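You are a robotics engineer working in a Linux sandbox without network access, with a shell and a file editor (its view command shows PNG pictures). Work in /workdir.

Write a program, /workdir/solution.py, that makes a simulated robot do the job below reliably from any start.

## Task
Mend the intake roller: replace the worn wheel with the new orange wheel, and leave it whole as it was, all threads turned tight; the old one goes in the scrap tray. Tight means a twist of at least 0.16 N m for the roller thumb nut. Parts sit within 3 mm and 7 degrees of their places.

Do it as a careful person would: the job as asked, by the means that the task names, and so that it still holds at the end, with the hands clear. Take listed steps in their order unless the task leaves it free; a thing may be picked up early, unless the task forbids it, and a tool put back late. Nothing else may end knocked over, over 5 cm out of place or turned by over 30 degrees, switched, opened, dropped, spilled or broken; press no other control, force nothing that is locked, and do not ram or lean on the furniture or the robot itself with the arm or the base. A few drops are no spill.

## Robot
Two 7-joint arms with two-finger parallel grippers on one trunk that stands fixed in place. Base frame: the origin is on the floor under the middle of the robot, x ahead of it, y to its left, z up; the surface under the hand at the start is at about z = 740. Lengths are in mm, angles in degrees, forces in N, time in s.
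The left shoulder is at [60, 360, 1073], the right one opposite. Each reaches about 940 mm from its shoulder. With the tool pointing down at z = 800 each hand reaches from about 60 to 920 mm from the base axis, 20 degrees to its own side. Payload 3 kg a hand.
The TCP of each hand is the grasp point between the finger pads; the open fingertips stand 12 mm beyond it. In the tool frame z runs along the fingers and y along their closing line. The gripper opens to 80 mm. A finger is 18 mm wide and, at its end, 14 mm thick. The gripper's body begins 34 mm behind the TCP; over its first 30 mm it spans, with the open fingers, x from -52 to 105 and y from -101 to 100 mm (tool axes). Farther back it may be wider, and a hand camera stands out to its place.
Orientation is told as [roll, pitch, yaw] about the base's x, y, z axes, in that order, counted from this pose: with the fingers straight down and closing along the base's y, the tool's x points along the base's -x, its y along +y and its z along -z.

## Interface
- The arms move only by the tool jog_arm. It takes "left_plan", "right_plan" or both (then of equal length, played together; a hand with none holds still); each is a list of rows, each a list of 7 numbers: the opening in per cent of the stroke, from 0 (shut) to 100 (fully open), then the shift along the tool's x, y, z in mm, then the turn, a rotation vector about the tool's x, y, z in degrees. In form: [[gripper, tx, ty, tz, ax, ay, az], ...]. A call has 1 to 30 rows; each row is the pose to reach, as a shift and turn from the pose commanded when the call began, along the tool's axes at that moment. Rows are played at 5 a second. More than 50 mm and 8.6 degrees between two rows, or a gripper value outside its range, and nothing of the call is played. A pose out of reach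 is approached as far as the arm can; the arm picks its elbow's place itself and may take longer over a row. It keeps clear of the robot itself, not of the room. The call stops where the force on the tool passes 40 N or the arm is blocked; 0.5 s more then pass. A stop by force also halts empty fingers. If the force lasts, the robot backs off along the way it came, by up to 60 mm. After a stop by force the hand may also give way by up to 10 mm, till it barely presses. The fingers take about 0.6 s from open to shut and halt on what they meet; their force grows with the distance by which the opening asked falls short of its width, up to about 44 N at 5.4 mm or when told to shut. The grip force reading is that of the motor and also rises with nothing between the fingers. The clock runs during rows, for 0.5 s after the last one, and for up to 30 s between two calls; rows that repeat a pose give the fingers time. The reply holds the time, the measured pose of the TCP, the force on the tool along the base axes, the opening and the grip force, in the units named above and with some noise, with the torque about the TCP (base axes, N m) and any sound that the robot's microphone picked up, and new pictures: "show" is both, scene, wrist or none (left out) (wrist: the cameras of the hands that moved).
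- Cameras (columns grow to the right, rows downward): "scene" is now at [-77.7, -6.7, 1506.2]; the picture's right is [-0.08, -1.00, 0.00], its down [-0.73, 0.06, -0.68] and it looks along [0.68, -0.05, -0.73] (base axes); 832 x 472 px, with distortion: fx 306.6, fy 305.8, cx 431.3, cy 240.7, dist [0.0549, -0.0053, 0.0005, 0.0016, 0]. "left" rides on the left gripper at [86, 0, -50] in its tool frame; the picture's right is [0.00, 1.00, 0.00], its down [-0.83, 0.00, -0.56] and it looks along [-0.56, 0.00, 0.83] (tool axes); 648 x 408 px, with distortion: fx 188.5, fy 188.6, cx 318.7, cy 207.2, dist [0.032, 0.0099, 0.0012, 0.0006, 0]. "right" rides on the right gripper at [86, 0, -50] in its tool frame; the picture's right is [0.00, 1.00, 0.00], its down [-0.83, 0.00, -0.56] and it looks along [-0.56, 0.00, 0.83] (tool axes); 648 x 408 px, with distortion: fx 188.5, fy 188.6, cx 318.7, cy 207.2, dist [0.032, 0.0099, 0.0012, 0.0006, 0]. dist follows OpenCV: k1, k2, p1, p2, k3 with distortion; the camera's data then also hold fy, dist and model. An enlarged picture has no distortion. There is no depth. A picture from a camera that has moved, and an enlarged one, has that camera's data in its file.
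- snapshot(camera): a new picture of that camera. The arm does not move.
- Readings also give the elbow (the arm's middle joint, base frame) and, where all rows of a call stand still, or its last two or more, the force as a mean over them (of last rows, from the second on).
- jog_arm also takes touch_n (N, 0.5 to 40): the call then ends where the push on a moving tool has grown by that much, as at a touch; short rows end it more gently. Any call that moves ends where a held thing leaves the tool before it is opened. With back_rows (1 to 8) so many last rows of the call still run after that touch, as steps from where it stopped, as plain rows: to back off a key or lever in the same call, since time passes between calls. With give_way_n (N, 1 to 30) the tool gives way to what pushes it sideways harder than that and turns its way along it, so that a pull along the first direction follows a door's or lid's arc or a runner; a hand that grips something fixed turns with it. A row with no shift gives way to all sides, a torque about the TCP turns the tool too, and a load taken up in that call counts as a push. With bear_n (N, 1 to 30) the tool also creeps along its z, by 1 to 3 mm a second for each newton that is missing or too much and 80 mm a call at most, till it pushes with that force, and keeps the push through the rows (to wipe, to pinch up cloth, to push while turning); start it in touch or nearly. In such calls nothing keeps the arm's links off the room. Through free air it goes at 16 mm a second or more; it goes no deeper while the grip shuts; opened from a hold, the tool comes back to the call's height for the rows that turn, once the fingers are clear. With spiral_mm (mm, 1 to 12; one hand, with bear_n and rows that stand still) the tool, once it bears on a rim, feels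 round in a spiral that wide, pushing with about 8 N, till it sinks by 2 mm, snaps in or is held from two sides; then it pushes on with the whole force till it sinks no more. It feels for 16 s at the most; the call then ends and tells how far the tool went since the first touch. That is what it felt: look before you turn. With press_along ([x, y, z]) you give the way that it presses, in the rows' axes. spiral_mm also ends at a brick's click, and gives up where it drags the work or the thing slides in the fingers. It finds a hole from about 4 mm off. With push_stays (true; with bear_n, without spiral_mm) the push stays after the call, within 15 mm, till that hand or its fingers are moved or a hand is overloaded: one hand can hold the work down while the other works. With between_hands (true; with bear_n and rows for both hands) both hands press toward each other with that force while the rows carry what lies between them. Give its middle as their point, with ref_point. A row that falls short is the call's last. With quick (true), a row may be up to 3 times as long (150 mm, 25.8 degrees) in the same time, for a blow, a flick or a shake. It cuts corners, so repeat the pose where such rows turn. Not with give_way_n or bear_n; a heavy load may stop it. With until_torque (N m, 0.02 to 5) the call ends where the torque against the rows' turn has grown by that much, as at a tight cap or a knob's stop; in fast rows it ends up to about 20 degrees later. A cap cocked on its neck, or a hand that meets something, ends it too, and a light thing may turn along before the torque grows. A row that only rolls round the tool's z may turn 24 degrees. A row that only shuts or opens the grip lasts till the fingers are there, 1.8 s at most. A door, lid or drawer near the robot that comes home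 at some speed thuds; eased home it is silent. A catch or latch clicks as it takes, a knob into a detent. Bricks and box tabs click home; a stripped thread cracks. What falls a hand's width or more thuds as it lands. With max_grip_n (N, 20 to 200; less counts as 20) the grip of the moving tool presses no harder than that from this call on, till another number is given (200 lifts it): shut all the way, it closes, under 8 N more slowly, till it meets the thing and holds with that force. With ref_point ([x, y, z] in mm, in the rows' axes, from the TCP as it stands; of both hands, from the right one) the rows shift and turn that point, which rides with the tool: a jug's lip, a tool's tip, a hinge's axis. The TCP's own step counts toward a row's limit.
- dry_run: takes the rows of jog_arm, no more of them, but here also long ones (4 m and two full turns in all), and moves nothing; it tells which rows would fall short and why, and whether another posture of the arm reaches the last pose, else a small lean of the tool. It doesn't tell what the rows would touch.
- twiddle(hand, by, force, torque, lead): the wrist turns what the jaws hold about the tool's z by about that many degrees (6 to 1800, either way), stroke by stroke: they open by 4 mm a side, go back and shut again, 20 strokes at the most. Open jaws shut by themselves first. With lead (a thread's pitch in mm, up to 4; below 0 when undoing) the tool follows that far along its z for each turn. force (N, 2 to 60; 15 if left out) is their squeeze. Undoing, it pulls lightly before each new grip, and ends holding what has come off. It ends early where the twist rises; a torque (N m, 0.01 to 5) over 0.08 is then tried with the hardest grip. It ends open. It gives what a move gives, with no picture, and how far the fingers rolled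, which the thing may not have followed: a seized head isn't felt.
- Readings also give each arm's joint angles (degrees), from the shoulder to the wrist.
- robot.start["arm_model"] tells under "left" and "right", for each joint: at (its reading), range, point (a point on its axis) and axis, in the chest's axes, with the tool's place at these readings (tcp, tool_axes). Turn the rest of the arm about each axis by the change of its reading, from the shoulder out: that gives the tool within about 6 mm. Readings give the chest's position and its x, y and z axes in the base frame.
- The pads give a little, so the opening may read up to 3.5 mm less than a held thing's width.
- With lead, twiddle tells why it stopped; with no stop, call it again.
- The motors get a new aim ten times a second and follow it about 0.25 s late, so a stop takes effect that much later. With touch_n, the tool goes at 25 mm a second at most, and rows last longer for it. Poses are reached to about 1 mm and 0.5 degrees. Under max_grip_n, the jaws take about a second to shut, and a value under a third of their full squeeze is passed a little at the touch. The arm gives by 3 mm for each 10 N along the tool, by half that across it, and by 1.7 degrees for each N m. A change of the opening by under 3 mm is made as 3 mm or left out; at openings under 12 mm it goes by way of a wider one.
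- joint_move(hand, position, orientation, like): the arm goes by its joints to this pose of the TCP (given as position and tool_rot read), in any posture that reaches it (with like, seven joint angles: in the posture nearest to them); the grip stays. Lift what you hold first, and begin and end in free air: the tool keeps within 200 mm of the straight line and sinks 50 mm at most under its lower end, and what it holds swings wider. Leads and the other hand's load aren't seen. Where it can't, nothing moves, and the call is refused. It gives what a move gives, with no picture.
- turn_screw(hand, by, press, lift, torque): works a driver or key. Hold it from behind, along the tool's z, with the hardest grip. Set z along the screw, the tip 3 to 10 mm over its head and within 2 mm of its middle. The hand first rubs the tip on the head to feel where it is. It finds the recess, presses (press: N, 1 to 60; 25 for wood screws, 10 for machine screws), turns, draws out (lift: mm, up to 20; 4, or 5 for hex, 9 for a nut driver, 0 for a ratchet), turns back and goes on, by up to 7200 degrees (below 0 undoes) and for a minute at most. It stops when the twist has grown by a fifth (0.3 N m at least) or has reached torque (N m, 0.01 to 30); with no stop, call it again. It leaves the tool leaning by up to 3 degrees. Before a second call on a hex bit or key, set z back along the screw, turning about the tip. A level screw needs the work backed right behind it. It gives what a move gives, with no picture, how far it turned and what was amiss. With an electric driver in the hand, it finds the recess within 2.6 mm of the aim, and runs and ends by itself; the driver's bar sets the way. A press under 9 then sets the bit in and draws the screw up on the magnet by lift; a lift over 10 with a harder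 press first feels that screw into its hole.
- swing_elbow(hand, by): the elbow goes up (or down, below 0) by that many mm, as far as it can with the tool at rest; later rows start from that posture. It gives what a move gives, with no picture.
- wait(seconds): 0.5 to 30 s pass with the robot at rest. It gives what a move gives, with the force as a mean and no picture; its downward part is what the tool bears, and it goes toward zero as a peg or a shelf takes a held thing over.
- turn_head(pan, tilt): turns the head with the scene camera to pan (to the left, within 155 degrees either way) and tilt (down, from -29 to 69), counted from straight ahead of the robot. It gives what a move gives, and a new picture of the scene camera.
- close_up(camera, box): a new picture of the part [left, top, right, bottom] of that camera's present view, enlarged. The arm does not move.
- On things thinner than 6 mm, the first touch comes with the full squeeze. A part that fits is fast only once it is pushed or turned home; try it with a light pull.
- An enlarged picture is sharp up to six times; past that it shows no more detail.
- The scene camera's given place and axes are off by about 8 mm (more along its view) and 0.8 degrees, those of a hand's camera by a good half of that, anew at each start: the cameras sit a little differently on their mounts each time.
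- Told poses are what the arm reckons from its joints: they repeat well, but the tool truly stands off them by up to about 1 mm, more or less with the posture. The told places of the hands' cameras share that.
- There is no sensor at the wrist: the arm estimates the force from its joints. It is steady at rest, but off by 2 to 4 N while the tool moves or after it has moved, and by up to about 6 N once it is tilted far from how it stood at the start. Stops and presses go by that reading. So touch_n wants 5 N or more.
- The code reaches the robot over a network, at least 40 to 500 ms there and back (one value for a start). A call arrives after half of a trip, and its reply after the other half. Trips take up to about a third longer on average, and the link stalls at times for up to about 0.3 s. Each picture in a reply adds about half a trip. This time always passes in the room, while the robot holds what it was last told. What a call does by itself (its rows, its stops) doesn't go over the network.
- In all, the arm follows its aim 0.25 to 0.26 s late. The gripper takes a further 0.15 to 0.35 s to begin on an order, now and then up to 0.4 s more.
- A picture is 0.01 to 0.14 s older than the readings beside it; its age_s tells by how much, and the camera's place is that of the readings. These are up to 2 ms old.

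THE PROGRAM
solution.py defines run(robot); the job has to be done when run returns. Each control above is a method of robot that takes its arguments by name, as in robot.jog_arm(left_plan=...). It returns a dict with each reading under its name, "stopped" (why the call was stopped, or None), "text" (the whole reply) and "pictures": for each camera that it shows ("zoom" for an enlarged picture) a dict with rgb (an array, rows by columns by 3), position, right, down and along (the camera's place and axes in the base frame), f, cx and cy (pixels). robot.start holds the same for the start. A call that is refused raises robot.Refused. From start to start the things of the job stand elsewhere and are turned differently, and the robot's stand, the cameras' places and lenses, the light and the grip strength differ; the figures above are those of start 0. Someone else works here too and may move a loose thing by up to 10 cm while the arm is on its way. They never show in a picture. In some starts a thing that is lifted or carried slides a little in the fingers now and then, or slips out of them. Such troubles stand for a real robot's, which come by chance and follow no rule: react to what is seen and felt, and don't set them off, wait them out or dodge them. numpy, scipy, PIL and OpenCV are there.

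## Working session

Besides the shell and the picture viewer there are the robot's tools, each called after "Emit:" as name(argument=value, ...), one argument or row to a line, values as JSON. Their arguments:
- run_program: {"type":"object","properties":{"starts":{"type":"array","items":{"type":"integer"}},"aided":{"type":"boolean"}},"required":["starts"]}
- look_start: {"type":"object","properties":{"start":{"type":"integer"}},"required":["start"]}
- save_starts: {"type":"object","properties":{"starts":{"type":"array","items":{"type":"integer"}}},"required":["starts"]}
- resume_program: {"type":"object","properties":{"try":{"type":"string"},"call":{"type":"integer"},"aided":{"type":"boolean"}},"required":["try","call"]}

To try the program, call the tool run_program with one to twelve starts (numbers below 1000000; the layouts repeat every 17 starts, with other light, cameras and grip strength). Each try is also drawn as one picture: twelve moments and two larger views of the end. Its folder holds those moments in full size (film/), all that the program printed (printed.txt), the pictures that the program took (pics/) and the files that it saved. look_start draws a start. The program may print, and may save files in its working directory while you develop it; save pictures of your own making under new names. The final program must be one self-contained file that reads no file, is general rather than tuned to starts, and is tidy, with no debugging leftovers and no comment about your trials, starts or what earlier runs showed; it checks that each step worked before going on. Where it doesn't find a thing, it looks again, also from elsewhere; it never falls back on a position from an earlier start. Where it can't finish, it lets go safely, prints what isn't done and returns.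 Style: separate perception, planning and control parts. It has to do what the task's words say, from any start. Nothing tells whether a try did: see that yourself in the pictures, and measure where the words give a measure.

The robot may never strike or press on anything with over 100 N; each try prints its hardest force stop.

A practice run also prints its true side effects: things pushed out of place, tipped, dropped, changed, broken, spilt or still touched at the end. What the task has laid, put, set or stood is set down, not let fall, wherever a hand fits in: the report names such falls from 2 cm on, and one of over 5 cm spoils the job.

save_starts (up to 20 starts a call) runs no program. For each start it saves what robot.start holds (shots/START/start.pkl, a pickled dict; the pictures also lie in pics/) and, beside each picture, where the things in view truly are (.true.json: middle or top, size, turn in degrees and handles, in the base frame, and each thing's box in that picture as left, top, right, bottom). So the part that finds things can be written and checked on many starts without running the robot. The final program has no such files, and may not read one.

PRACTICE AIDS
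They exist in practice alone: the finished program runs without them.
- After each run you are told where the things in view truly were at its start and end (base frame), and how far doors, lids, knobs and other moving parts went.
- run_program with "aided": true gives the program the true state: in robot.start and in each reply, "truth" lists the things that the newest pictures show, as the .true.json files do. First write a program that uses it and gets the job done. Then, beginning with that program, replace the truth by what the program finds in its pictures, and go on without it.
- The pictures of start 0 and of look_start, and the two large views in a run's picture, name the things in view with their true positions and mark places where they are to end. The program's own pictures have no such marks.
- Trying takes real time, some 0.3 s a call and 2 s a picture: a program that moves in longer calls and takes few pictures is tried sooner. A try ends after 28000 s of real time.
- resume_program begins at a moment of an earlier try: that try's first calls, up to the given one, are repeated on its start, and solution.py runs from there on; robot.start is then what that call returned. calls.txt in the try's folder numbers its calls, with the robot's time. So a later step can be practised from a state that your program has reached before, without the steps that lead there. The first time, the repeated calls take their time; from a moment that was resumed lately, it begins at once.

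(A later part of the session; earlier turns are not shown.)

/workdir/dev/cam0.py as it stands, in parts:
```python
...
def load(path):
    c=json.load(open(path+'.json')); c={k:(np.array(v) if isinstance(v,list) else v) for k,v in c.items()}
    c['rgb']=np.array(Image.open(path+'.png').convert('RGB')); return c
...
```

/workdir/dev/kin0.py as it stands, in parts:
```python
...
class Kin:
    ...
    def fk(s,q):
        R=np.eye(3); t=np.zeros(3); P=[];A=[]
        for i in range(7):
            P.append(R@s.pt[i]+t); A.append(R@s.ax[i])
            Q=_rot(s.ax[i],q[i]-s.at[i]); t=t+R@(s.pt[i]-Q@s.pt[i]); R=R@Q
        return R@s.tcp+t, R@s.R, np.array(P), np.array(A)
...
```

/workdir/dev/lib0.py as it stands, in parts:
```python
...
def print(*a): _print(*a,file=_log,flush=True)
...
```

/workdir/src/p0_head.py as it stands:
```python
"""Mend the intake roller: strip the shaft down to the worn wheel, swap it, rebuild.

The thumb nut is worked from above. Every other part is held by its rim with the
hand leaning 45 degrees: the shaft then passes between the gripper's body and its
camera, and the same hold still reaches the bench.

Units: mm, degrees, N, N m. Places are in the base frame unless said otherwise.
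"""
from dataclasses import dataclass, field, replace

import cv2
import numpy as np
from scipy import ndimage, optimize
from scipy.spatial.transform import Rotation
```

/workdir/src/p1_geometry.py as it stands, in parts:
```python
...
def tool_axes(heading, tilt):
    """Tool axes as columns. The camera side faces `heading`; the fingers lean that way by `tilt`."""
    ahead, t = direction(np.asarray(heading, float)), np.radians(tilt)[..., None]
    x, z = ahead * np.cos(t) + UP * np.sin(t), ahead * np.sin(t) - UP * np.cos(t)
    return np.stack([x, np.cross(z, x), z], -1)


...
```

```bash
cd /workdir; cat dev/kin0.py; cat dev/cam0.py; cat mont.py; cat dev/lib0.py; ls runs; ls runs/014_start0 runs/014_start0/pics; cat runs/014_start9/log.txt
```

```text
def _rot(axis, deg):
    a=np.radians(deg); K=np.array([[0,-axis[2],axis[1]],[axis[2],0,-axis[0]],[-axis[1],axis[0],0]])
    return np.eye(3)+np.sin(a)*K+(1-np.cos(a))*K@K
class Kin:
    def __init__(s, m, chest):
        s.at=np.array(m['at']); s.lim=np.array(m['range']); s.pt=np.array(m['point'])+chest; s.ax=np.array(m['axis']); s.ax/=np.linalg.norm(s.ax,axis=1)[:,None]
        s.tcp=np.array(m['tcp'])+chest; s.R=np.array(m['tool_axes']).T
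    def fk(s,q):
        R=np.eye(3); t=np.zeros(3); P=[];A=[]
        for i in range(7):
            P.append(R@s.pt[i]+t); A.append(R@s.ax[i])
            Q=_rot(s.ax[i],q[i]-s.at[i]); t=t+R@(s.pt[i]-Q@s.pt[i]); R=R@Q
        return R@s.tcp+t, R@s.R, np.array(P), np.array(A)
    def ik(s,p,R,q,it=100):
        q=np.array(q,float); mid=s.lim.mean(1); half=(s.lim[:,1]-s.lim[:,0])/2
        for k in range(it):
            pp,RR,P,A=s.fk(q)
            e=np.r_[p-pp, 200*Rot.from_matrix(R@RR.T).as_rotvec()]
            J=np.vstack([np.cross(A,pp-P).T,200*A.T])
            Ji=J.T@np.linalg.inv(J@J.T+400*np.eye(6))
            g=-((q-mid)/half)**3*0.3*(k<it-15)
            d=np.degrees(Ji@e+(np.eye(7)-Ji@J)@g); d*=min(1,15/np.abs(d).max())
            q=np.clip(q+d,s.lim[:,0]+3,s.lim[:,1]-3)
        return q,np.linalg.norm(e)
import json,numpy as np
from PIL import Image
def load(path):
    c=json.load(open(path+'.json')); c={k:(np.array(v) if isinstance(v,list) else v) for k,v in c.items()}
    c['rgb']=np.array(Image.open(path+'.png').convert('RGB')); return c
def ray(c,u,v):
    d=c['along']+c['right']*(u-c['cx'])/c['f']+c['down']*(v-c['cy'])/c.get('fy',c['f']); return d
def on_plane(c,u,v,ax,val):
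    d=ray(c,u,v); return c['position']+d*(val-c['position'][ax])/d[ax]
import sys
from PIL import Image
out=sys.argv[1]; cols=int(sys.argv[2]); w=int(sys.argv[3]); fs=sys.argv[4:]
ims=[Image.open(f).convert('RGB') for f in fs]
h=int(w*408/648)
rows=(len(ims)+cols-1)//cols
M=Image.new('RGB',(cols*w,rows*h))
from PIL import ImageDraw
for i,(im,f) in enumerate(zip(ims,fs)):
    im=im.copy(); s=min(w/im.width,h/im.height); im=im.resize((int(im.width*s),int(im.height*s)),Image.LANCZOS)
    ImageDraw.Draw(im).text((3,3),f.split('/')[-1][:-4],fill=(255,255,0))
    M.paste(im,((i%cols)*w,(i//cols)*h))
M.save(out)
import numpy as np, pickle, time
from scipy.spatial.transform import Rotation as Rot
np.set_printoptions(precision=2, suppress=True, linewidth=160)
DOWN = np.diag([-1.0, 1.0, -1.0])
def rot_of(rpy): return Rot.from_euler('xyz', rpy, degrees=True).as_matrix() @ DOWN
def rpy_of(R):
    import warnings
    with warnings.catch_warnings():
        warnings.simplefilter('ignore')
        return Rot.from_matrix(R @ DOWN).as_euler('xyz', degrees=True)
def Rz(a): return Rot.from_euler('z', a, degrees=True).as_matrix()
def Ry(a): return Rot.from_euler('y', a, degrees=True).as_matrix()
def tool(head, tilt):
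    """camera side faces heading; fingers lean toward heading by tilt"""
    return Rz(head) @ Ry(-tilt) @ np.diag([1.0, -1.0, -1.0])
_log=open('log.txt','w')
_print=print
def print(*a): _print(*a,file=_log,flush=True)
class Short(Exception): pass
class Bot:
    def __init__(s, robot):
        s.r = robot; s.last = robot.start; s.cmd = {}; s.grip = {}; s.n = 0; s.quiet=False
        for h in ('left','right'):
            s.cmd[h] = s.pose(h); s.grip[h] = min(100, s.last[h+'_opening']/0.8)
    def pose(s, h): return np.array(s.last[h+'_position']), rot_of(s.last[h+'_tool_rot'])
    def note(s, r, h, tag='', full=False):
        s.n += 1
        if 't' in r and h+'_position' in r: s.last = r
        x = ' | '.join(l for l in r['text'].split('\n') if not l.startswith(('left_','right_','chest','head','t:','right joints','left joints')))
        x = ' | '.join(l[:220] for l in x.split(' | ') if not l.startswith('stops so far'))
        x = x.replace('the force on the tool changed by as much as was asked; the commanded pose now lies on the row\'s line, as far along as the tool got','TOUCH')
        if x: print('   TEXT', x)
        l = s.last
        if not s.quiet: print(f"[{s.n}] {tag} t={l['t']} {h} p={l[h+'_position']} r={l[h+'_tool_rot']} F={l[h+'_wrist_force']} M={l[h+'_moment']} o={l[h+'_opening']} g={l[h+'_gripper_force']} q={[int(v) for v in l[h+'_joint angles']]}")
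        return r
    def move(s, h, p=None, R=None, grip=None, step=40, ang=8, hold=0, tag='move', full=False, **kw):
        p0, R0 = s.cmd[h]
        p = p0 if p is None else np.array(p, float); R = R0 if R is None else R
        if grip is not None: s.grip[h] = grip
        rv = Rot.from_matrix(R0.T @ R).as_rotvec(degrees=True)
        n = max(1, int(np.ceil(max(np.linalg.norm(p-p0)/step, np.linalg.norm(rv)/ang))))
        poses = [(p0+(p-p0)*k/n, R0 @ Rot.from_rotvec(rv*k/n, degrees=True).as_matrix()) for k in range(1, n+1)]
        poses += [poses[-1]]*hold
        while poses:
            part, poses = poses[:30], poses[30:]
            p0, R0 = s.cmd[h]
            rows = [[float(s.grip[h]), *map(float, R0.T@(q-p0)), *map(float, Rot.from_matrix(R0.T@Q).as_rotvec(degrees=True))] for q, Q in part]
            r = s.note(s.r.jog_arm(**{h+'_plan': rows}, **kw), h, tag, full)
            if r['stopped'] or any(k in kw for k in ('bear_n','give_way_n')):
                s.cmd[h] = s.pose(h); return r
            s.cmd[h] = part[-1]
            if np.linalg.norm(s.pose(h)[0]-part[-1][0]) > 6:
                print('   SHORT', part[-1][0]); s.cmd[h] = s.pose(h); raise Short()
        return r
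    def servo(s, h, p, R, n=3, tol=0.15):
        p=np.array(p,float); s.move(h,p,R)
        for i in range(n):
            pm,Rm=s.pose(h); e=np.linalg.norm(pm-p); a=np.degrees(Rot.from_matrix(Rm.T@R).magnitude())
            if e<tol and a<0.25: break
            s.cmd[h]=(pm,Rm); s.move(h,p,R)
        pm,Rm=s.pose(h); return pm-p, Rot.from_matrix(Rm@R.T).as_rotvec(degrees=True), i
    def roll(s,h,deg,dz,step=24,**kw):
        n=int(np.ceil(abs(deg)/step)); rows=[[float(s.grip[h]),0,0,dz*k/n,0,0,deg*k/n] for k in range(1,n+1)]
        p0,R0=s.cmd[h]
        r=s.note(s.r.jog_arm(**{h+'_plan':rows},**kw),h,f'roll{deg}')
        s.cmd[h]=s.pose(h) if r['stopped'] or 'bear_n' in kw else (p0+R0[:,2]*dz,R0@Rz(deg)); return r
    def jmove(s, h, p, R, like=None):
        kw = {} if like is None else {'like': list(map(float, like))}
        r = s.note(s.r.joint_move(hand=h, position=list(map(float,p)), orientation=list(map(float,rpy_of(R))), **kw), h, 'jmove', True)
        print('    q', r[h+'_joint angles'])
        s.cmd[h] = s.pose(h); return r
    def zoom_at(s, h, P, half, cam=None):
        """close-up of hand camera about base point P, half-width in mm"""
        p, R = s.pose(h)
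        c = p + R@np.array([86,0,-50.]); A = R@np.array([[0,1,0],[-0.827,0,-0.5625],[-0.5625,0,0.827]]).T
        v = A.T@(np.array(P,float)-c); x = v[:2]/v[2]; r2 = x@x
        u = x*(1+0.032*r2+0.0099*r2*r2)*188.5+[318.7,207.2]; w = half/v[2]*188.5
        box = [int(max(0,u[0]-w*1.59)), int(max(0,u[1]-w)), int(min(648,u[0]+w*1.59)), int(min(408,u[1]+w))]
        r = s.r.close_up(camera=h, box=box); s.n += 1; print(f'[{s.n}] zoom')
        s.z=r
        return r['pictures']['zoom']
def truth(r, name):
    return [t for t in r['truth'] if t['name']==name]
def show_truth(r, names=('wheel','spacer','bearing','nut')):
    print('   TRUTH', '; '.join(f"{t['name']} {t.get('centre')} y{t.get('yaw')} t{t.get('tilt')}" for t in r.get('truth',[]) if any(w in t['name'] for w in names)).replace('roller ','').replace('.0',''))

def run(robot):
    try: go(robot)
    except Short: pass
002_start1
003_start0
004_start0
005_start0
006_start0
007_start0
008_start0
008_start3
008_start5
008_start9
009_start0
010_start0
011_start0
012_start0
013_start0
014_start0
014_start1
014_start10
014_start14
014_start15
014_start16
014_start2
014_start4
014_start5
014_start7
014_start8
014_start9
runs/014_start0:
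calls.txt
film
film.png
log.txt
pics
printed.txt
rec.pkl
solution.py

runs/014_start0/pics:
000_left.json
000_left.png
000_right.json
000_right.png
000_scene.json
000_scene.png
004_right.json
004_right.png
005_zoom.json
005_zoom.png
008_right.json
008_right.png
009_zoom.json
009_zoom.png
011_zoom.json
011_zoom.png
012_zoom.json
012_zoom.png
014_zoom.json
014_zoom.png
017_zoom.json
017_zoom.png
020_zoom.json
020_zoom.png
022_zoom.json
022_zoom.png
026_zoom.json
026_zoom.png
029_zoom.json
029_zoom.png
right 2.1 [ 330. -480. 1200.] 180 0 err [-0.3  0.1 -0.9] [0, -50, -15, 141, -11, 88, -10] 
left 4.8 [ 605.   20. 1150.] -180 0 err [ 0.  -0.1  0.2] [15, 15, 19, 87, -5, 78, 35] 
left 8.8 [ 734.26    6.04 1110.  ] -326 45 err [-77.46   8.86  23.3 ] [28, 52, 13, 28, -18, 117, -27] 
t: 8.8
left_position: [656.8, 14.9, 1133.3]
left_tool_rot: [-0.1, 18.2, -59.6]
left_wrist_force: [-2.0, -0.6, -2.8]
left_moment: [0.16, 0.03, -0.12]
left_opening: 79.9
left_gripper_force: 0.1
left_joint angles: [28.8, 52.0, 13.3, 28.0, -18.8, 117.0, -27.1]
left_elbow: [312.2, 199.9, 1204.0]
left hand out of reach, approached as far as the arm can: row 9 (row 9: the arm is stretched; short by 7.0 mm and 7.0 degrees)
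right_position: [329.7, -480.0, 1199.6]
right_tool_rot: [0.0, 0.0, 0.0]
right_wrist_force: [0.1, 1.1, -1.0]
right_moment: [-0.06, 0.17, -0.01]
right_opening: 79.9
right_gripper_force: 0.1
right_joint angles: [-0.4, -50.6, -15.4, 141.0, -11.9, 88.6, -10.1]
right_elbow: [-133.8, -380.1, 1334.9]
left joints allow a turn about the tool's z of: [180.0, -150.0]
chest position: [-0.0, -0.1, 1073.0]
chest axes: [[1.0, -0.0001, 0.0], [0.0001, 1.0, 0.0001], [0.0, -0.0001, 1.0]]
head pan, tilt: [11.3, 39.7]
TROUBLE
```

```bash
cd /workdir; python3 mont.py view/m.png 3 600 runs/014_start0/pics/0{04,08}_right.png runs/014_start0/pics/0*_zoom.png; python3 - <<'E'
import pickle
r=pickle.load(open('runs/014_start0/rec.pkl','rb'))
print(r['shots'].keys())
print({k:(v if k!='rgb' else v.shape) for k,v in r['shots']['near']['pic'].items()})
print({k:(v if k!='rgb' else v.shape) for k,v in r['shots']['nut0']['pic'].items()})
print(r['start'].keys())
print(r['start']['arm_model']['right'])
for t in r['start']['truth']: print(t)
E
```

```text
dict_keys(['near', 'fingers_v', 'above', 'fingers_t', 'nut0', 'fingers_l', 'nut1', 'nut2', 'orange wheel', 'rol scrap', 'nut_v', 'nut_v2'])
{'position': array([ 268.3,  -30.7, 1200.8]), 'right': array([1.2e-03, 1.0e+00, 8.0e-04]), 'down': array([ 0.8271, -0.0014,  0.5621]), 'along': array([ 0.5621,  0.    , -0.8271]), 'f': 188.5, 'cx': 318.7, 'cy': 207.2, 'fy': 188.6, 'dist': array([0.032 , 0.0099, 0.0012, 0.0006, 0.    ]), 'model': 'radial', 'age_s': 0.044, 'rgb': (408, 648, 3)}
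{'position': array([ 504.9,  -31.1, 1087.2]), 'right': array([-0.4007, -0.9162, -0.0012]), 'down': array([-0.9001,  0.3939, -0.1857]), 'along': array([ 0.1707, -0.0734, -0.9826]), 'f': 929.4, 'cx': 327.5, 'cy': 27.6, 'age_s': 0.032, 'rgb': (411, 648, 3)}
dict_keys(['stopped', 'text', 't', 'left_position', 'left_tool_rot', 'left_wrist_force', 'left_moment', 'left_opening', 'left_gripper_force', 'left_joint angles', 'left_elbow', 'right_position', 'right_tool_rot', 'right_wrist_force', 'right_moment', 'right_opening', 'right_gripper_force', 'right_joint angles', 'right_elbow', 'chest position', 'chest axes', 'head pan, tilt', 'truth', 'pictures', 'arm_model'])
{'at': [5.58, 1.19, 3.02, 105.72, -0.02, 73.12, 8.65], 'range': [[-164.0, 164.0], [-99.0, 99.0], [-164.0, 164.0], [6.0, 174.0], [-164.0, 164.0], [-33.0, 179.0], [-209.0, 119.0]], 'point': [[60.0, -360.0, 0.0], [60.0, -360.0, 0.0], [66.5, -359.4, 315.9], [148.1, -347.0, 314.2], [535.1, -288.4, 281.5], [535.1, -288.4, 281.5], [622.0, -275.2, 174.5]], 'axis': [[0.0, 0.0, 1.0], [-0.0973, 0.9953, 0.0], [0.0206, 0.002, 0.9998], [-0.1496, 0.9887, 0.0011], [0.946, 0.1434, -0.2908], [-0.1497, 0.9887, 0.0007], [-0.0005, 0.0007, -1.0]], 'slides': [False, False, False, False, False, False, False], 'tcp': [622.0, -275.1, 74.5], 'tool_axes': [[-1.0, 0.0008, 0.0005], [0.0008, 1.0, 0.0007], [-0.0005, 0.0007, -1.0]]}
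{'name': 'roller pulley', 'centre': [505.0, -30.0, 787.0], 'size': [39.0, 39.0, 16.0], 'yaw': -90.0, 'tilt': 0, 'foot_top_z': [779.0, 795.0]}
{'name': 'green wheel', 'centre': [505.0, -30.0, 826.0], 'size': [51.0, 51.0, 13.0], 'yaw': -90.0, 'tilt': 0, 'foot_top_z': [820.0, 832.0]}
{'name': 'orange wheel', 'centre': [581.0, -73.0, 746.0], 'size': [51.0, 51.0, 13.0], 'yaw': -171.0, 'tilt': 0, 'foot_top_z': [740.0, 753.0]}
{'name': 'roller spacer', 'centre': [505.0, -30.0, 882.0], 'size': [21.0, 21.0, 25.0], 'yaw': -90.0, 'tilt': 0, 'foot_top_z': [870.0, 895.0]}
{'name': 'green wheel', 'centre': [505.0, -30.0, 901.0], 'size': [51.0, 51.0, 13.0], 'yaw': -90.0, 'tilt': 0, 'foot_top_z': [895.0, 907.0]}
{'name': 'roller spacer', 'centre': [505.0, -30.0, 920.0], 'size': [21.0, 21.0, 25.0], 'yaw': -90.0, 'tilt': 0, 'foot_top_z': [907.0, 932.0]}
{'name': 'roller bearing', 'centre': [505.0, -30.0, 937.0], 'size': [32.0, 32.0, 9.0], 'yaw': -90.0, 'tilt': 0, 'foot_top_z': [932.0, 941.0]}
{'name': 'roller thumb nut', 'centre': [505.0, -30.0, 950.0], 'size': [26.0, 26.0, 14.0], 'yaw': -90.0, 'tilt': 0, 'foot_top_z': [943.0, 957.0]}
{'name': 'worn wheel', 'centre': [505.0, -30.0, 864.0], 'size': [51.0, 51.0, 13.0], 'yaw': -90.0, 'tilt': 0, 'foot_top_z': [857.0, 870.0]}
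{'name': 'rol scrap', 'top': [583.0, 95.0, 744.0], 'size': [104.0, 104.0], 'yaw': -88.0}
{'name': 'relay', 'centre': [559.0, -360.0, 765.0], 'size': [26.0, 26.0, 37.0], 'yaw': 0.0, 'tilt': 0, 'foot_top_z': [747.0, 784.0]}
{'name': 'orange breaker', 'centre': [503.0, -360.0, 764.0], 'size': [9.0, 29.0, 34.0], 'yaw': 0.0, 'tilt': 0, 'foot_top_z': [747.0, 781.0]}
{'name': 'orange breaker', 'centre': [463.0, -360.0, 764.0], 'size': [9.0, 29.0, 34.0], 'yaw': 0.0, 'tilt': 0, 'foot_top_z': [747.0, 781.0]}
{'name': 'green breaker', 'centre': [423.0, -360.0, 764.0], 'size': [9.0, 29.0, 34.0], 'yaw': 0.0, 'tilt': 0, 'foot_top_z': [747.0, 781.0]}
{'name': 'breaker holder', 'centre': [455.0, -360.0, 749.0], 'size': [264.0, 48.0, 19.0], 'yaw': 0.0, 'tilt': 0, 'foot_top_z': [740.0, 759.0]}
{'name': 'power hub leaflet', 'centre': [744.0, -560.0, 873.0], 'size': [420.0, 193.0, 265.0], 'yaw': -90.0, 'tilt': 0, 'foot_top_z': [740.0, 1005.0]}
```

View /workdir/view/m.png

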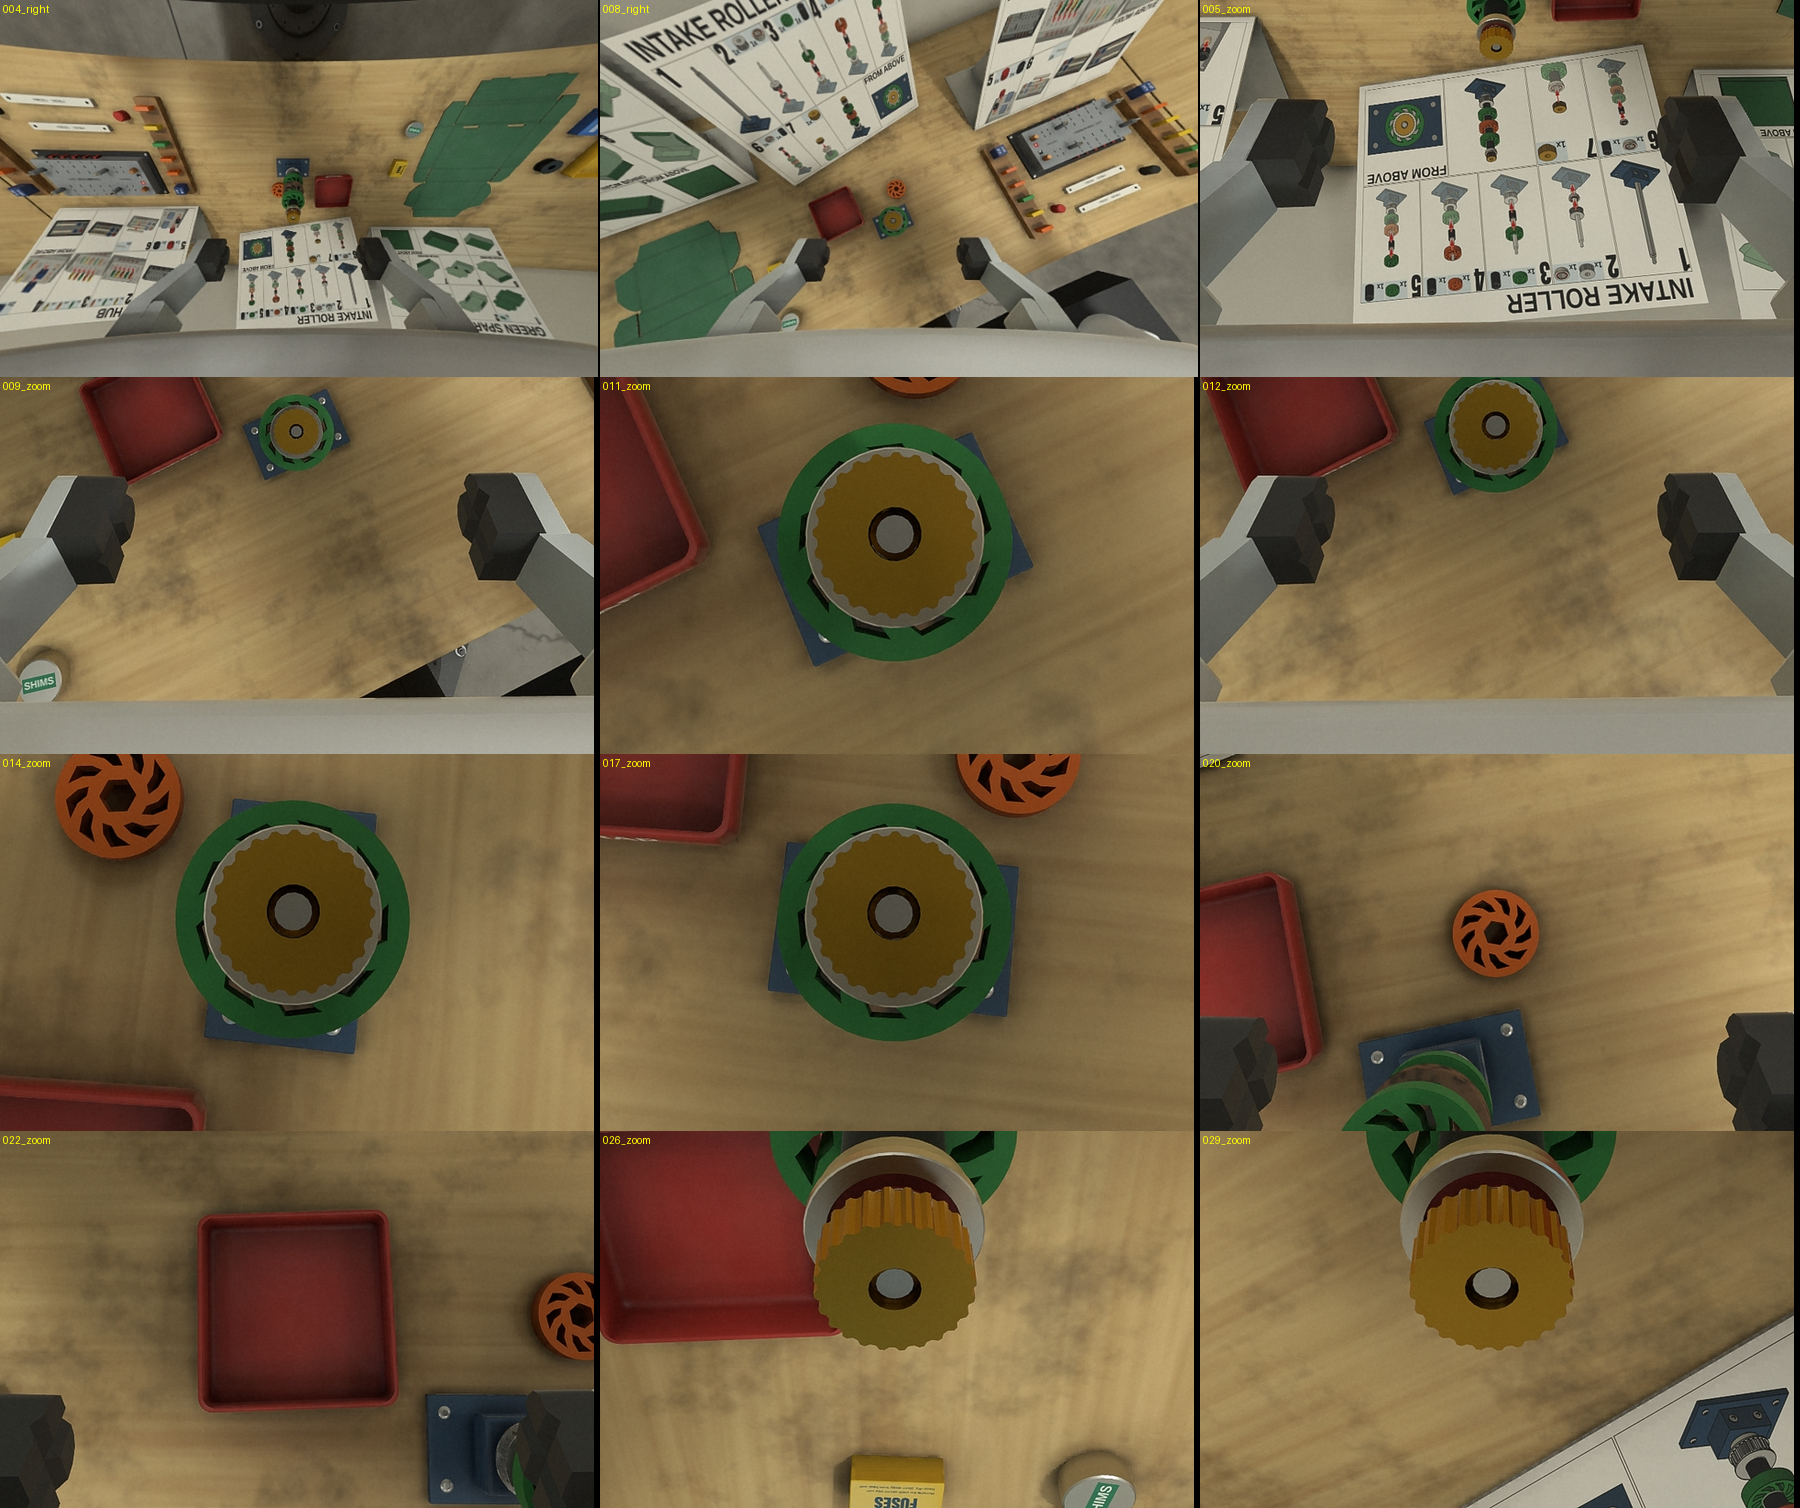

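```bash
cd /workdir; cat runs/014_start8/log.txt | cut -c1-150; cat runs/014_start15/log.txt | cut -c1-150; grep -l TROUBLE runs/014_*/log.txt; grep -h -A3 "dry_run" runs/*/calls.txt | head -5; grep -rh "dry" runs/*/log.txt runs/*/printed.txt | cut -c1-400 | head -8
```

```text
left 2.9 [ 330.  480. 1200.] -180 0 err [-0.6  0.   0. ] [5, -52, -18, 140, -14, 89, -6] 
right 5.0 [ 555. -130. 1150.] 180 0 err [-0.7  0.   0.3] [13, -3, 11, 110, 0, 72, 24] 
right 10.9 [ 685.95 -113.81 1110.  ] 320 45 err [ 0.15  0.51 -0.1 ] [15, 14, 16, 102, -55, 61, -81] 
right 13.5 [ 685.95 -113.81  990.  ] 320 45 err [0.65 0.11 0.7 ] [16, 22, 14, 106, -64, 54, -68] 
right 17.1 [ 709.5  -105.41  990.  ] 260 45 err [-0.2   0.11  0.5 ] [28, 60, 7, 39, -39, 111, -49] 
right 21.0 [ 680.41 -125.5   990.  ] 350 45 err [ 0.29  0.1  -0.1 ] [10, 16, 10, 117, -79, 24, -80] 
right 23.3 [ 685.95 -113.81 1020.  ] 320 45 err [ 0.45 -0.09  0.1 ] [17, 20, 13, 106, -61, 54, -72] 
right 24.9 [ 804.16 -104.42 1010.  ] 337 45 err [-0.16 -0.08  0.4 ] [12, 35, 12, 86, -64, 41, -91] 
right 27.6 [ 605.39   10.59 1010.  ] 352 45 err [-0.19 -0.19 -0.1 ] [18, 15, 20, 116, -72, 36, -78] 
right 30.0 [ 685.95 -113.81 1020.  ] 320 45 err [ 0.05 -0.69  0.3 ] [15, 20, 15, 106, -62, 55, -72] 
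right 32.8 [ 705. -130. 1010.] 270 0 err [0.1 0.  0.4] [2, 28, 20, 90, -10, 63, -64] 
right 37.4 [ 705. -130. 1010.] 150 0 err [0.1 0.3 0.1] [17, 27, 2, 89, -1, 63, 50] 
right 3.0 [ 330. -480. 1200.] 180 0 err [-0.3  0.   0. ] [0, -50, -16, 140, -12, 88, -9] 
left 5.2 [ 355.   70. 1150.] -180 0 err [ 0.1  0.3 -0.1] [17, -28, 22, 133, 11, 73, 34] 
left 10.4 [ 482.71   58.69 1110.  ] -333 45 err [-0.31  0.91 -0.3 ] [26, -12, 19, 133, -49, 54, -78] 
left 12.2 [482.71  58.69 990.  ] -333 45 err [-0.61 -0.09 -0.5 ] [24, 0, 20, 137, -64, 48, -60] 
left 15.0 [503.65  45.04 990.  ] -273 45 err [-0.05 -0.14 -0.3 ] [30, 23, 19, 100, -36, 93, -32] 
left 18.4 [480.04  71.35 990.  ] -363 45 err [-0.14 -0.05 -0.1 ] [18, -6, 14, 145, -88, 19, -68] 
left 20.0 [ 482.71   58.69 1020.  ] -333 45 err [-0.11  0.11  0.2 ] [24, -4, 21, 137, -60, 49, -65] 
left 21.6 [ 483.04  -61.31 1010.  ] -362 45 err [-0.04 -0.29 -0.2 ] [25, 5, 22, 128, -73, 34, -74] 
left 23.8 [ 408.94  190.69 1010.  ] -342 45 err [-0.54  0.51  0.  ] [20, -32, 11, 166, -65, 29, -75] 
left 25.4 [ 482.71   58.69 1020.  ] -333 45 err [ 0.09 -0.09 -0.4 ] [22, -4, 22, 136, -59, 49, -66] 
left 28.2 [ 505.   70. 1010.] -270 0 err [0.2 0.3 0.2] [16, 1, 17, 126, 0, 52, -56] 
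left 32.2 [ 505.   70. 1010.] -150 0 err [-0.3  0.   0.2] [17, 1, 15, 126, 0, 52, 63] 
runs/014_start9/log.txt
13 231.3 s dry_run
14 234.5 s jog_arm
```

```bash
cd /workdir; cat > dev/fitctl.py <<'E'
import pickle,glob,numpy as np,sys
from scipy.spatial.transform import Rotation as Rot
exec(open('src/p0_head.py').read()); exec(open('src/p1_geometry.py').read()); exec(open('dev/kin0.py').read())
np.set_printoptions(precision=1,suppress=True,linewidth=160)
recs=[pickle.load(open(f,'rb')) for f in sorted(glob.glob('runs/014_*/rec.pkl')) if 'start9' not in f][:6]
def track(k,q,rows,W,gain,ref):
    q=np.array(q,float)
    for p,h,t in rows:
        R=tool_axes(h,t)
        for it in range(3):
            pp,RR,P,A=k.fk(q)
            e=np.r_[p-pp,200*Rot.from_matrix(R@RR.T).as_rotvec()]
            J=np.vstack([np.cross(A,pp-P).T,200*A.T])
            Ji=(W[:,None]*J.T)@np.linalg.inv((J*W)@J.T+25*np.eye(6))
            g=np.radians(ref(q,k)-q)*gain
            q=q+np.degrees(Ji@e+(np.eye(7)-Ji@J)@g)
    return q
for name,gain,ref in [('none',0,lambda q,k:q),('mid.01',.01,lambda q,k:k.lim.mean(1)),('mid.03',.03,lambda q,k:k.lim.mean(1)),('at.01',.01,lambda q,k:k.at),('at.03',.03,lambda q,k:k.at),('at.1',.1,lambda q,k:k.at)]:
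    E=[];EW=[]
    for r in recs:
        ks={h:Kin(r['start']['arm_model'][h],np.array(r['start']['chest position'])) for h in('left','right')}
        qs={h:r['start'][h+'_joint angles'] for h in ks}
        for h,q0,rows,q1,t in r['moves']:
            k=ks[h]; qs[h]=track(k,qs[h],rows,np.ones(7),gain,ref)
            a=k.fk(qs[h])[2]; b=k.fk(np.array(q1))[2]
            E.append(np.linalg.norm(a[3]-b[3])); EW.append(np.linalg.norm(a[4]-b[4]))
    print(name,'elbow',np.percentile(E,[50,90,100]),'wrist',np.percentile(EW,[50,90,100]))
E
python3 dev/fitctl.py; grep -n "dry_run" -r dev runs/*/solution.py | head -3; grep -h -B1 -A3 "dry" runs/004_start0/printed.txt runs/005_start0/printed.txt runs/003_start0/printed.txt| cut -c1-300 | head -20
```

```text
none elbow [0.7 3.1 5. ] wrist [0.8 1.4 2.3]
mid.01 elbow [ 2.7 15.4 22.8] wrist [1.1 3.3 6.1]
mid.03 elbow [ 3.1 23.  39.8] wrist [1.1 4.8 8.6]
at.01 elbow [ 1.1  9.1 13.8] wrist [0.9 2.  3.7]
at.03 elbow [ 1.5 10.9 16.7] wrist [0.9 2.  3.8]
at.1 elbow [ 1.6 11.5 20.8] wrist [1.  2.4 4.7]
dev/e4.py:5:    print(robot.dry_run(right_plan=[[0,*map(float,R0.T@(np.array([420,-130,1000])-p0)),*map(float,Rot.from_matrix(R0.T@R).as_rotvec(degrees=True))]])['text'])
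runs/007_start0/solution.py:76:    print(robot.dry_run(right_plan=[[0,*map(float,R0.T@(np.array([420,-130,1000])-p0)),*map(float,Rot.from_matrix(R0.T@R).as_rotvec(degrees=True))]])['text'])
```

```bash
cd /workdir; for r in 005 006 007 009 010 011 012 013; do echo $r $(ls runs/${r}_start0/pics/*.png | xargs -n1 basename | tr '\n' ' '); done
```

```text
005 000_left.png 000_right.png 000_scene.png 008_left.png 011_left.png 014_left.png 015_zoom.png 017_zoom.png 018_zoom.png 019_zoom.png
006 027_zoom.png 029_zoom.png 030_zoom.png 041_zoom.png 048_zoom.png 052_zoom.png 056_left.png 058_left.png
007
009 027_zoom.png 030_zoom.png 032_zoom.png 040_zoom.png 043_zoom.png 046_zoom.png 048_zoom.png 056_zoom.png 059_zoom.png 062_zoom.png 065_zoom.png 072_zoom.png 075_zoom.png 079_zoom.png 081_zoom.png 088_zoom.png 092_zoom.png 095_zoom.png 097_zoom.png
010 098_zoom.png 105_zoom.png 138_zoom.png 145_zoom.png 153_zoom.png 160_zoom.png 167_zoom.png 175_zoom.png 182_zoom.png 189_zoom.png 197_zoom.png
011 099_zoom.png 105_zoom.png 111_zoom.png 116_zoom.png 122_zoom.png 127_zoom.png 133_zoom.png 138_zoom.png 143_zoom.png 148_zoom.png
012 021_left.png 023_left.png 025_left.png 033_left.png 039_left.png 045_left.png 050_left.png 056_left.png 061_left.png 067_left.png 072_left.png 078_left.png
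013 079_left.png 086_left.png 091_left.png 098_left.png 105_left.png 109_left.png 112_left.png 118_left.png 123_left.png 127_left.png 130_left.pngls: cannot access 'runs/007_start0/pics/*.png': No such file or directory
basename: missing operand
Try 'basename --help' for more information.
```

```bash
cd /workdir; python3 mont.py view/m.png 4 450 runs/009_start0/pics/*_zoom.png
```

```text
(no output)
```

View /workdir/view/m.png

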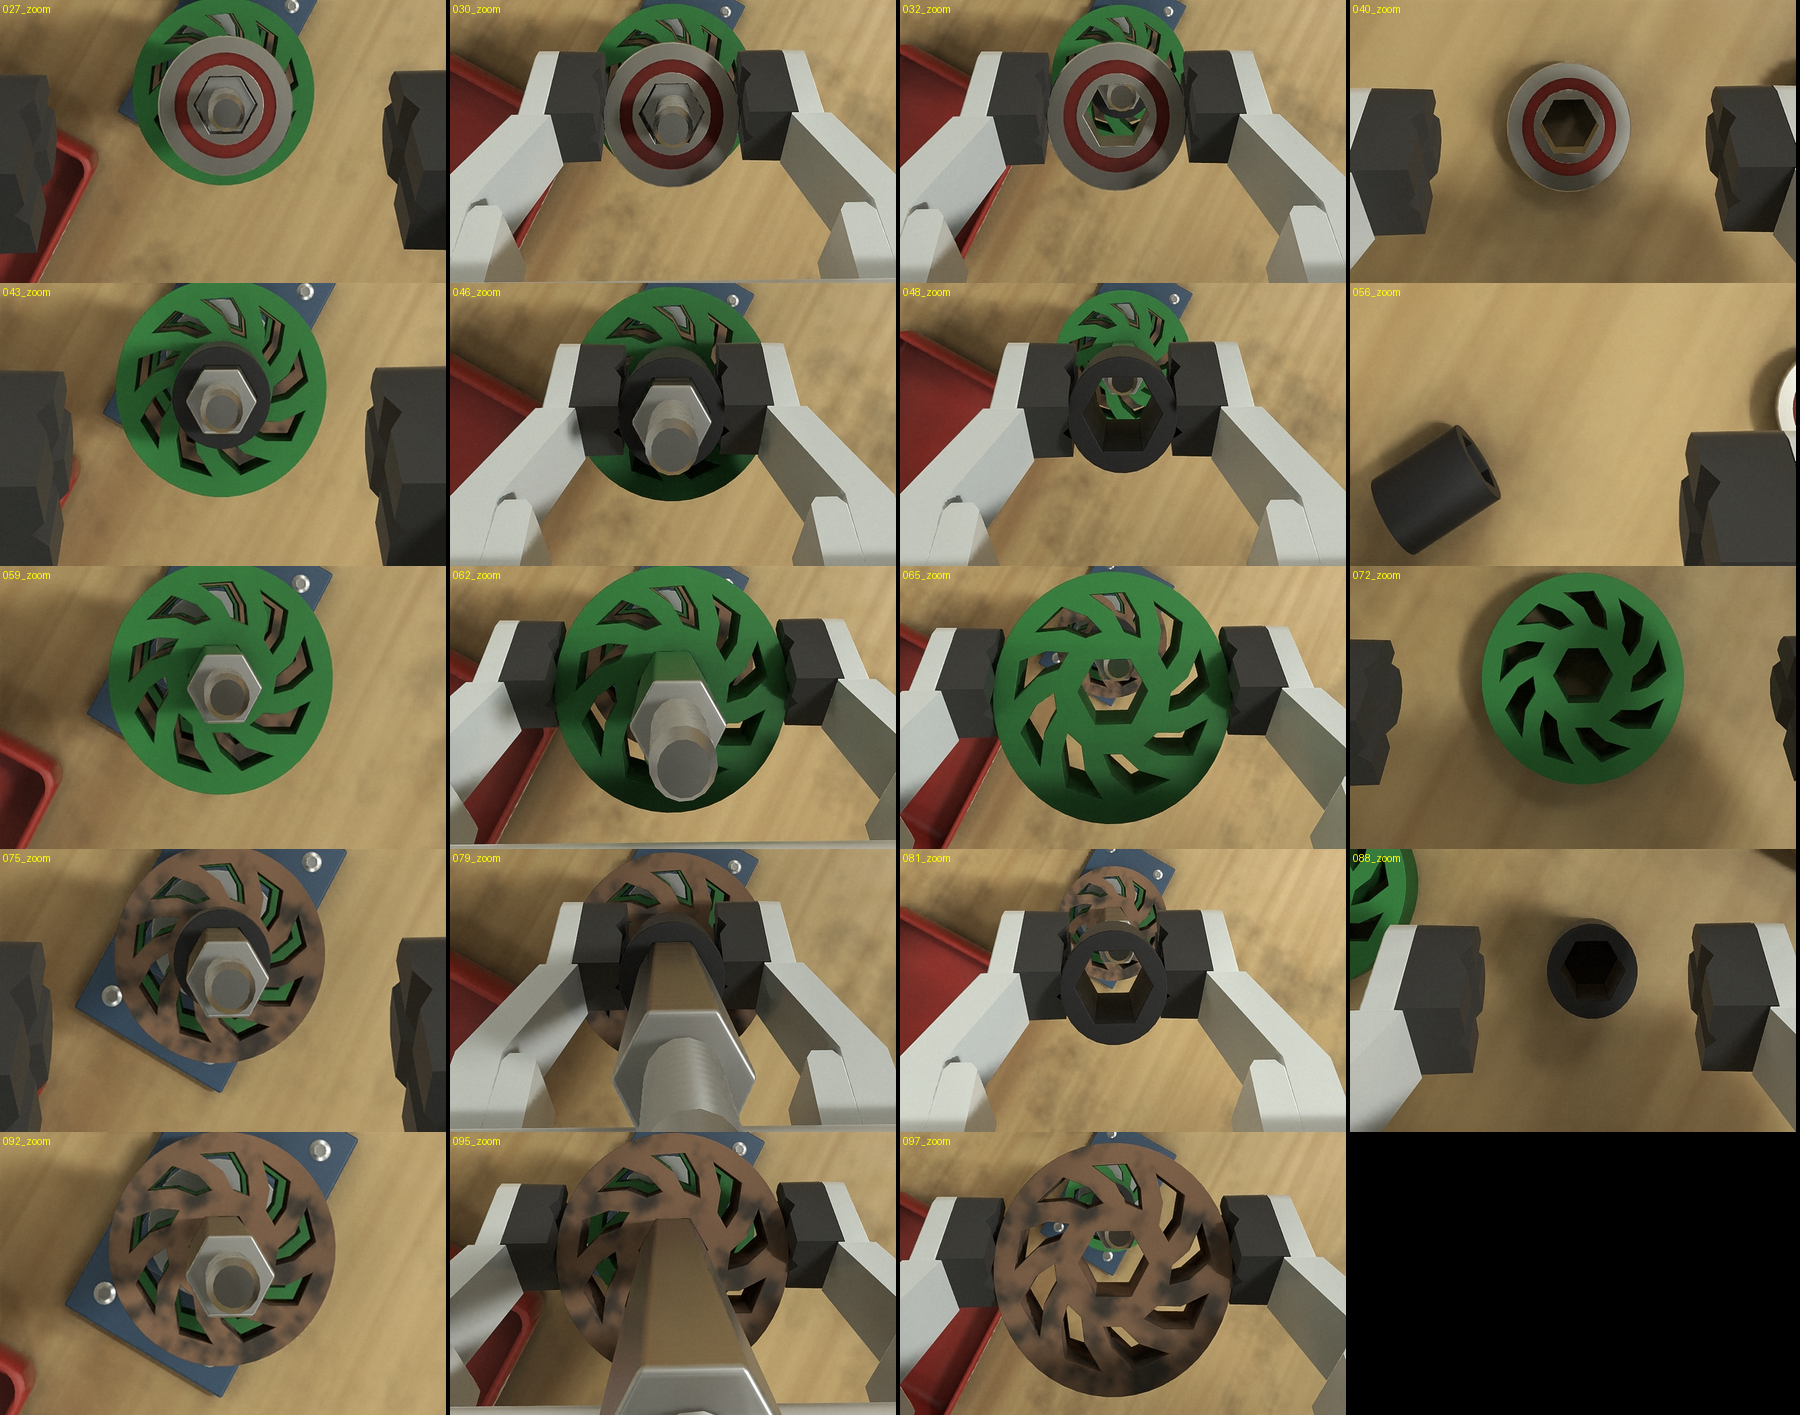

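```bash
cd /workdir; head -c 900 runs/007_start0/printed.txt; echo ----; grep -h TEXT runs/01[0-3]_start0/log.txt runs/009_start0/log.txt | cut -c1-330 | sed 's/[0-9.-]\+/N/g' | sort | uniq -c | sort -rn | head -14; sed -n 1,60p dev/e10.py 2>/dev/null | head -70; ls dev
```

```text
t: 231.2
left_position: [505.2, 149.8, 929.7]
left_tool_rot: [12.2, 89.9, 102.2]
left_wrist_force: [0.0, 0.9, -2.1]
left_moment: [-0.32, 0.09, 0.03]
left_opening: 80.0
left_gripper_force: 0.1
left_joint angles: [-63.2, 46.3, 64.7, 138.2, 66.5, 54.5, 28.2]
left_elbow: [241.0, 552.2, 1265.8]
right_position: [504.3, -29.7, 1001.9]
right_tool_rot: [-0.4, 0.7, -126.4]
right_wrist_force: [0.8, 0.3, -1.8]
right_moment: [0.04, 0.0, 0.02]
right_opening: 24.5
right_gripper_force: 42.7
right_joint angles: [-1.2, 6.5, 38.3, 123.0, -4.5, 51.4, -193.9]
right_elbow: [160.9, -311.0, 1379.9]
right joints allow a turn about the tool's z of: [310.0, -10.0]
chest position: [0.1, 0.2, 1073.0]
chest axes: [[1.0, 0.0, -0.0001], [0.0, 1.0, 0.0], [0.0001, 0.0, 1.0]]
head pan, tilt: [-4.4, 47.3]
right hand would fall short: row 1 (row 1: joint 2, 7 at its end (1 is at the shoulder); short by 67.0 mm and 66.0 degr----
     27    TEXT stops so far: N, the hardest at N N
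     10    TEXT stopped in row N (right hand): the force on the tool changed by as much as was asked; the commanded pose now lies on the row's line, as far along as t
      3    TEXT the right tool went since the first touch: [N, N, N]
      2    TEXT stops so far: N, the hardest at N N | stopped in row N (right hand): the force on the tool passed its limit at N N (the readings are from after the stop); the commanded pose is now the measured one
      2    TEXT stopped in row N (right hand): the torque grew by the amount asked; the commanded pose is now the measured one
      2    TEXT stopped in row N (right hand): the force on the tool changed by as much as was asked; the commanded pose now lies on the row's line, as far along as the tool got
      1    TEXT stops so far: N, the hardest at N N | stopped in row N (right hand): the force on the tool changed by as much as was asked; the commanded pose now lies on the row's line, as far along as the tool got
      1    TEXT stopped in row N (right hand): TOUCH
      1    TEXT heard: thud | stops so far: N, the hardest at N N
      1    TEXT fingers rolled: N | strokes: N
def go(robot):
    b = Bot(robot); h='right'; b.quiet=True
    X = np.array([505., -30])
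    def tr(tag):
        r=b.note(robot.wait(seconds=0.5),h)
        y=''
        if tag[0]=='*':
            s=robot.snapshot(camera='left'); y=[(t['centre'][2],t['yaw']) for t in truth(s,'roller thumb nut')]
        print(tag,r['t'],r['right_position'],r['right_tool_rot'][2],'M',r['right_moment'],'g',r['right_gripper_force'],y)
    b.move(h,[*X,957.5],tool(168,0),grip=42); b.roll(h,-96,0); tr('open')
    b.move(h,grip=0,max_grip_n=200); tr('*shut')
    for i in range(8):
        b.roll(h,3,0); tr('*' if i%3==1 else 'step')
    b.roll(h,40,0,step=5); tr('*far')
    b.move(h,grip=42); tr('*open')
    b.roll(h,96,0)
    b.move(h,grip=0); tr('shut')
    r=b.roll(h,-30,0,step=3); tr('*undo')
    b.move(h,grip=42); b.roll(h,-60,0); b.move(h,grip=0); tr('*shut')
    r=b.roll(h,90,0,step=3,until_torque=0.4); tr('*until')
    b.move(h,grip=42); tr('*open')
cam0.py
ctl_v0.py
e1.py
e10.py
e11.py
e2.py
e3.py
e4.py
e5.py
e6.py
e7.py
e8.py
e9.py
fitctl.py
kin0.py
lib0.py
```

```bash
cd /workdir; python3 - <<'E'
import pickle,glob
from PIL import Image,ImageDraw
fs=sorted(glob.glob('runs/014_*/rec.pkl'))
M=Image.new('RGB',(648*3,408*4))
for i,f in enumerate(fs):
    r=pickle.load(open(f,'rb')); s=r['shots'].get('above',r['shots']['near'])
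    im=Image.fromarray(s['pic']['rgb']); ImageDraw.Draw(im).text((3,3),f[5:-8],fill=(255,255,0)); M.paste(im,(i%3*648,i//3*408))
M.save('view/m.png')
E
```

```text
(no output)
```

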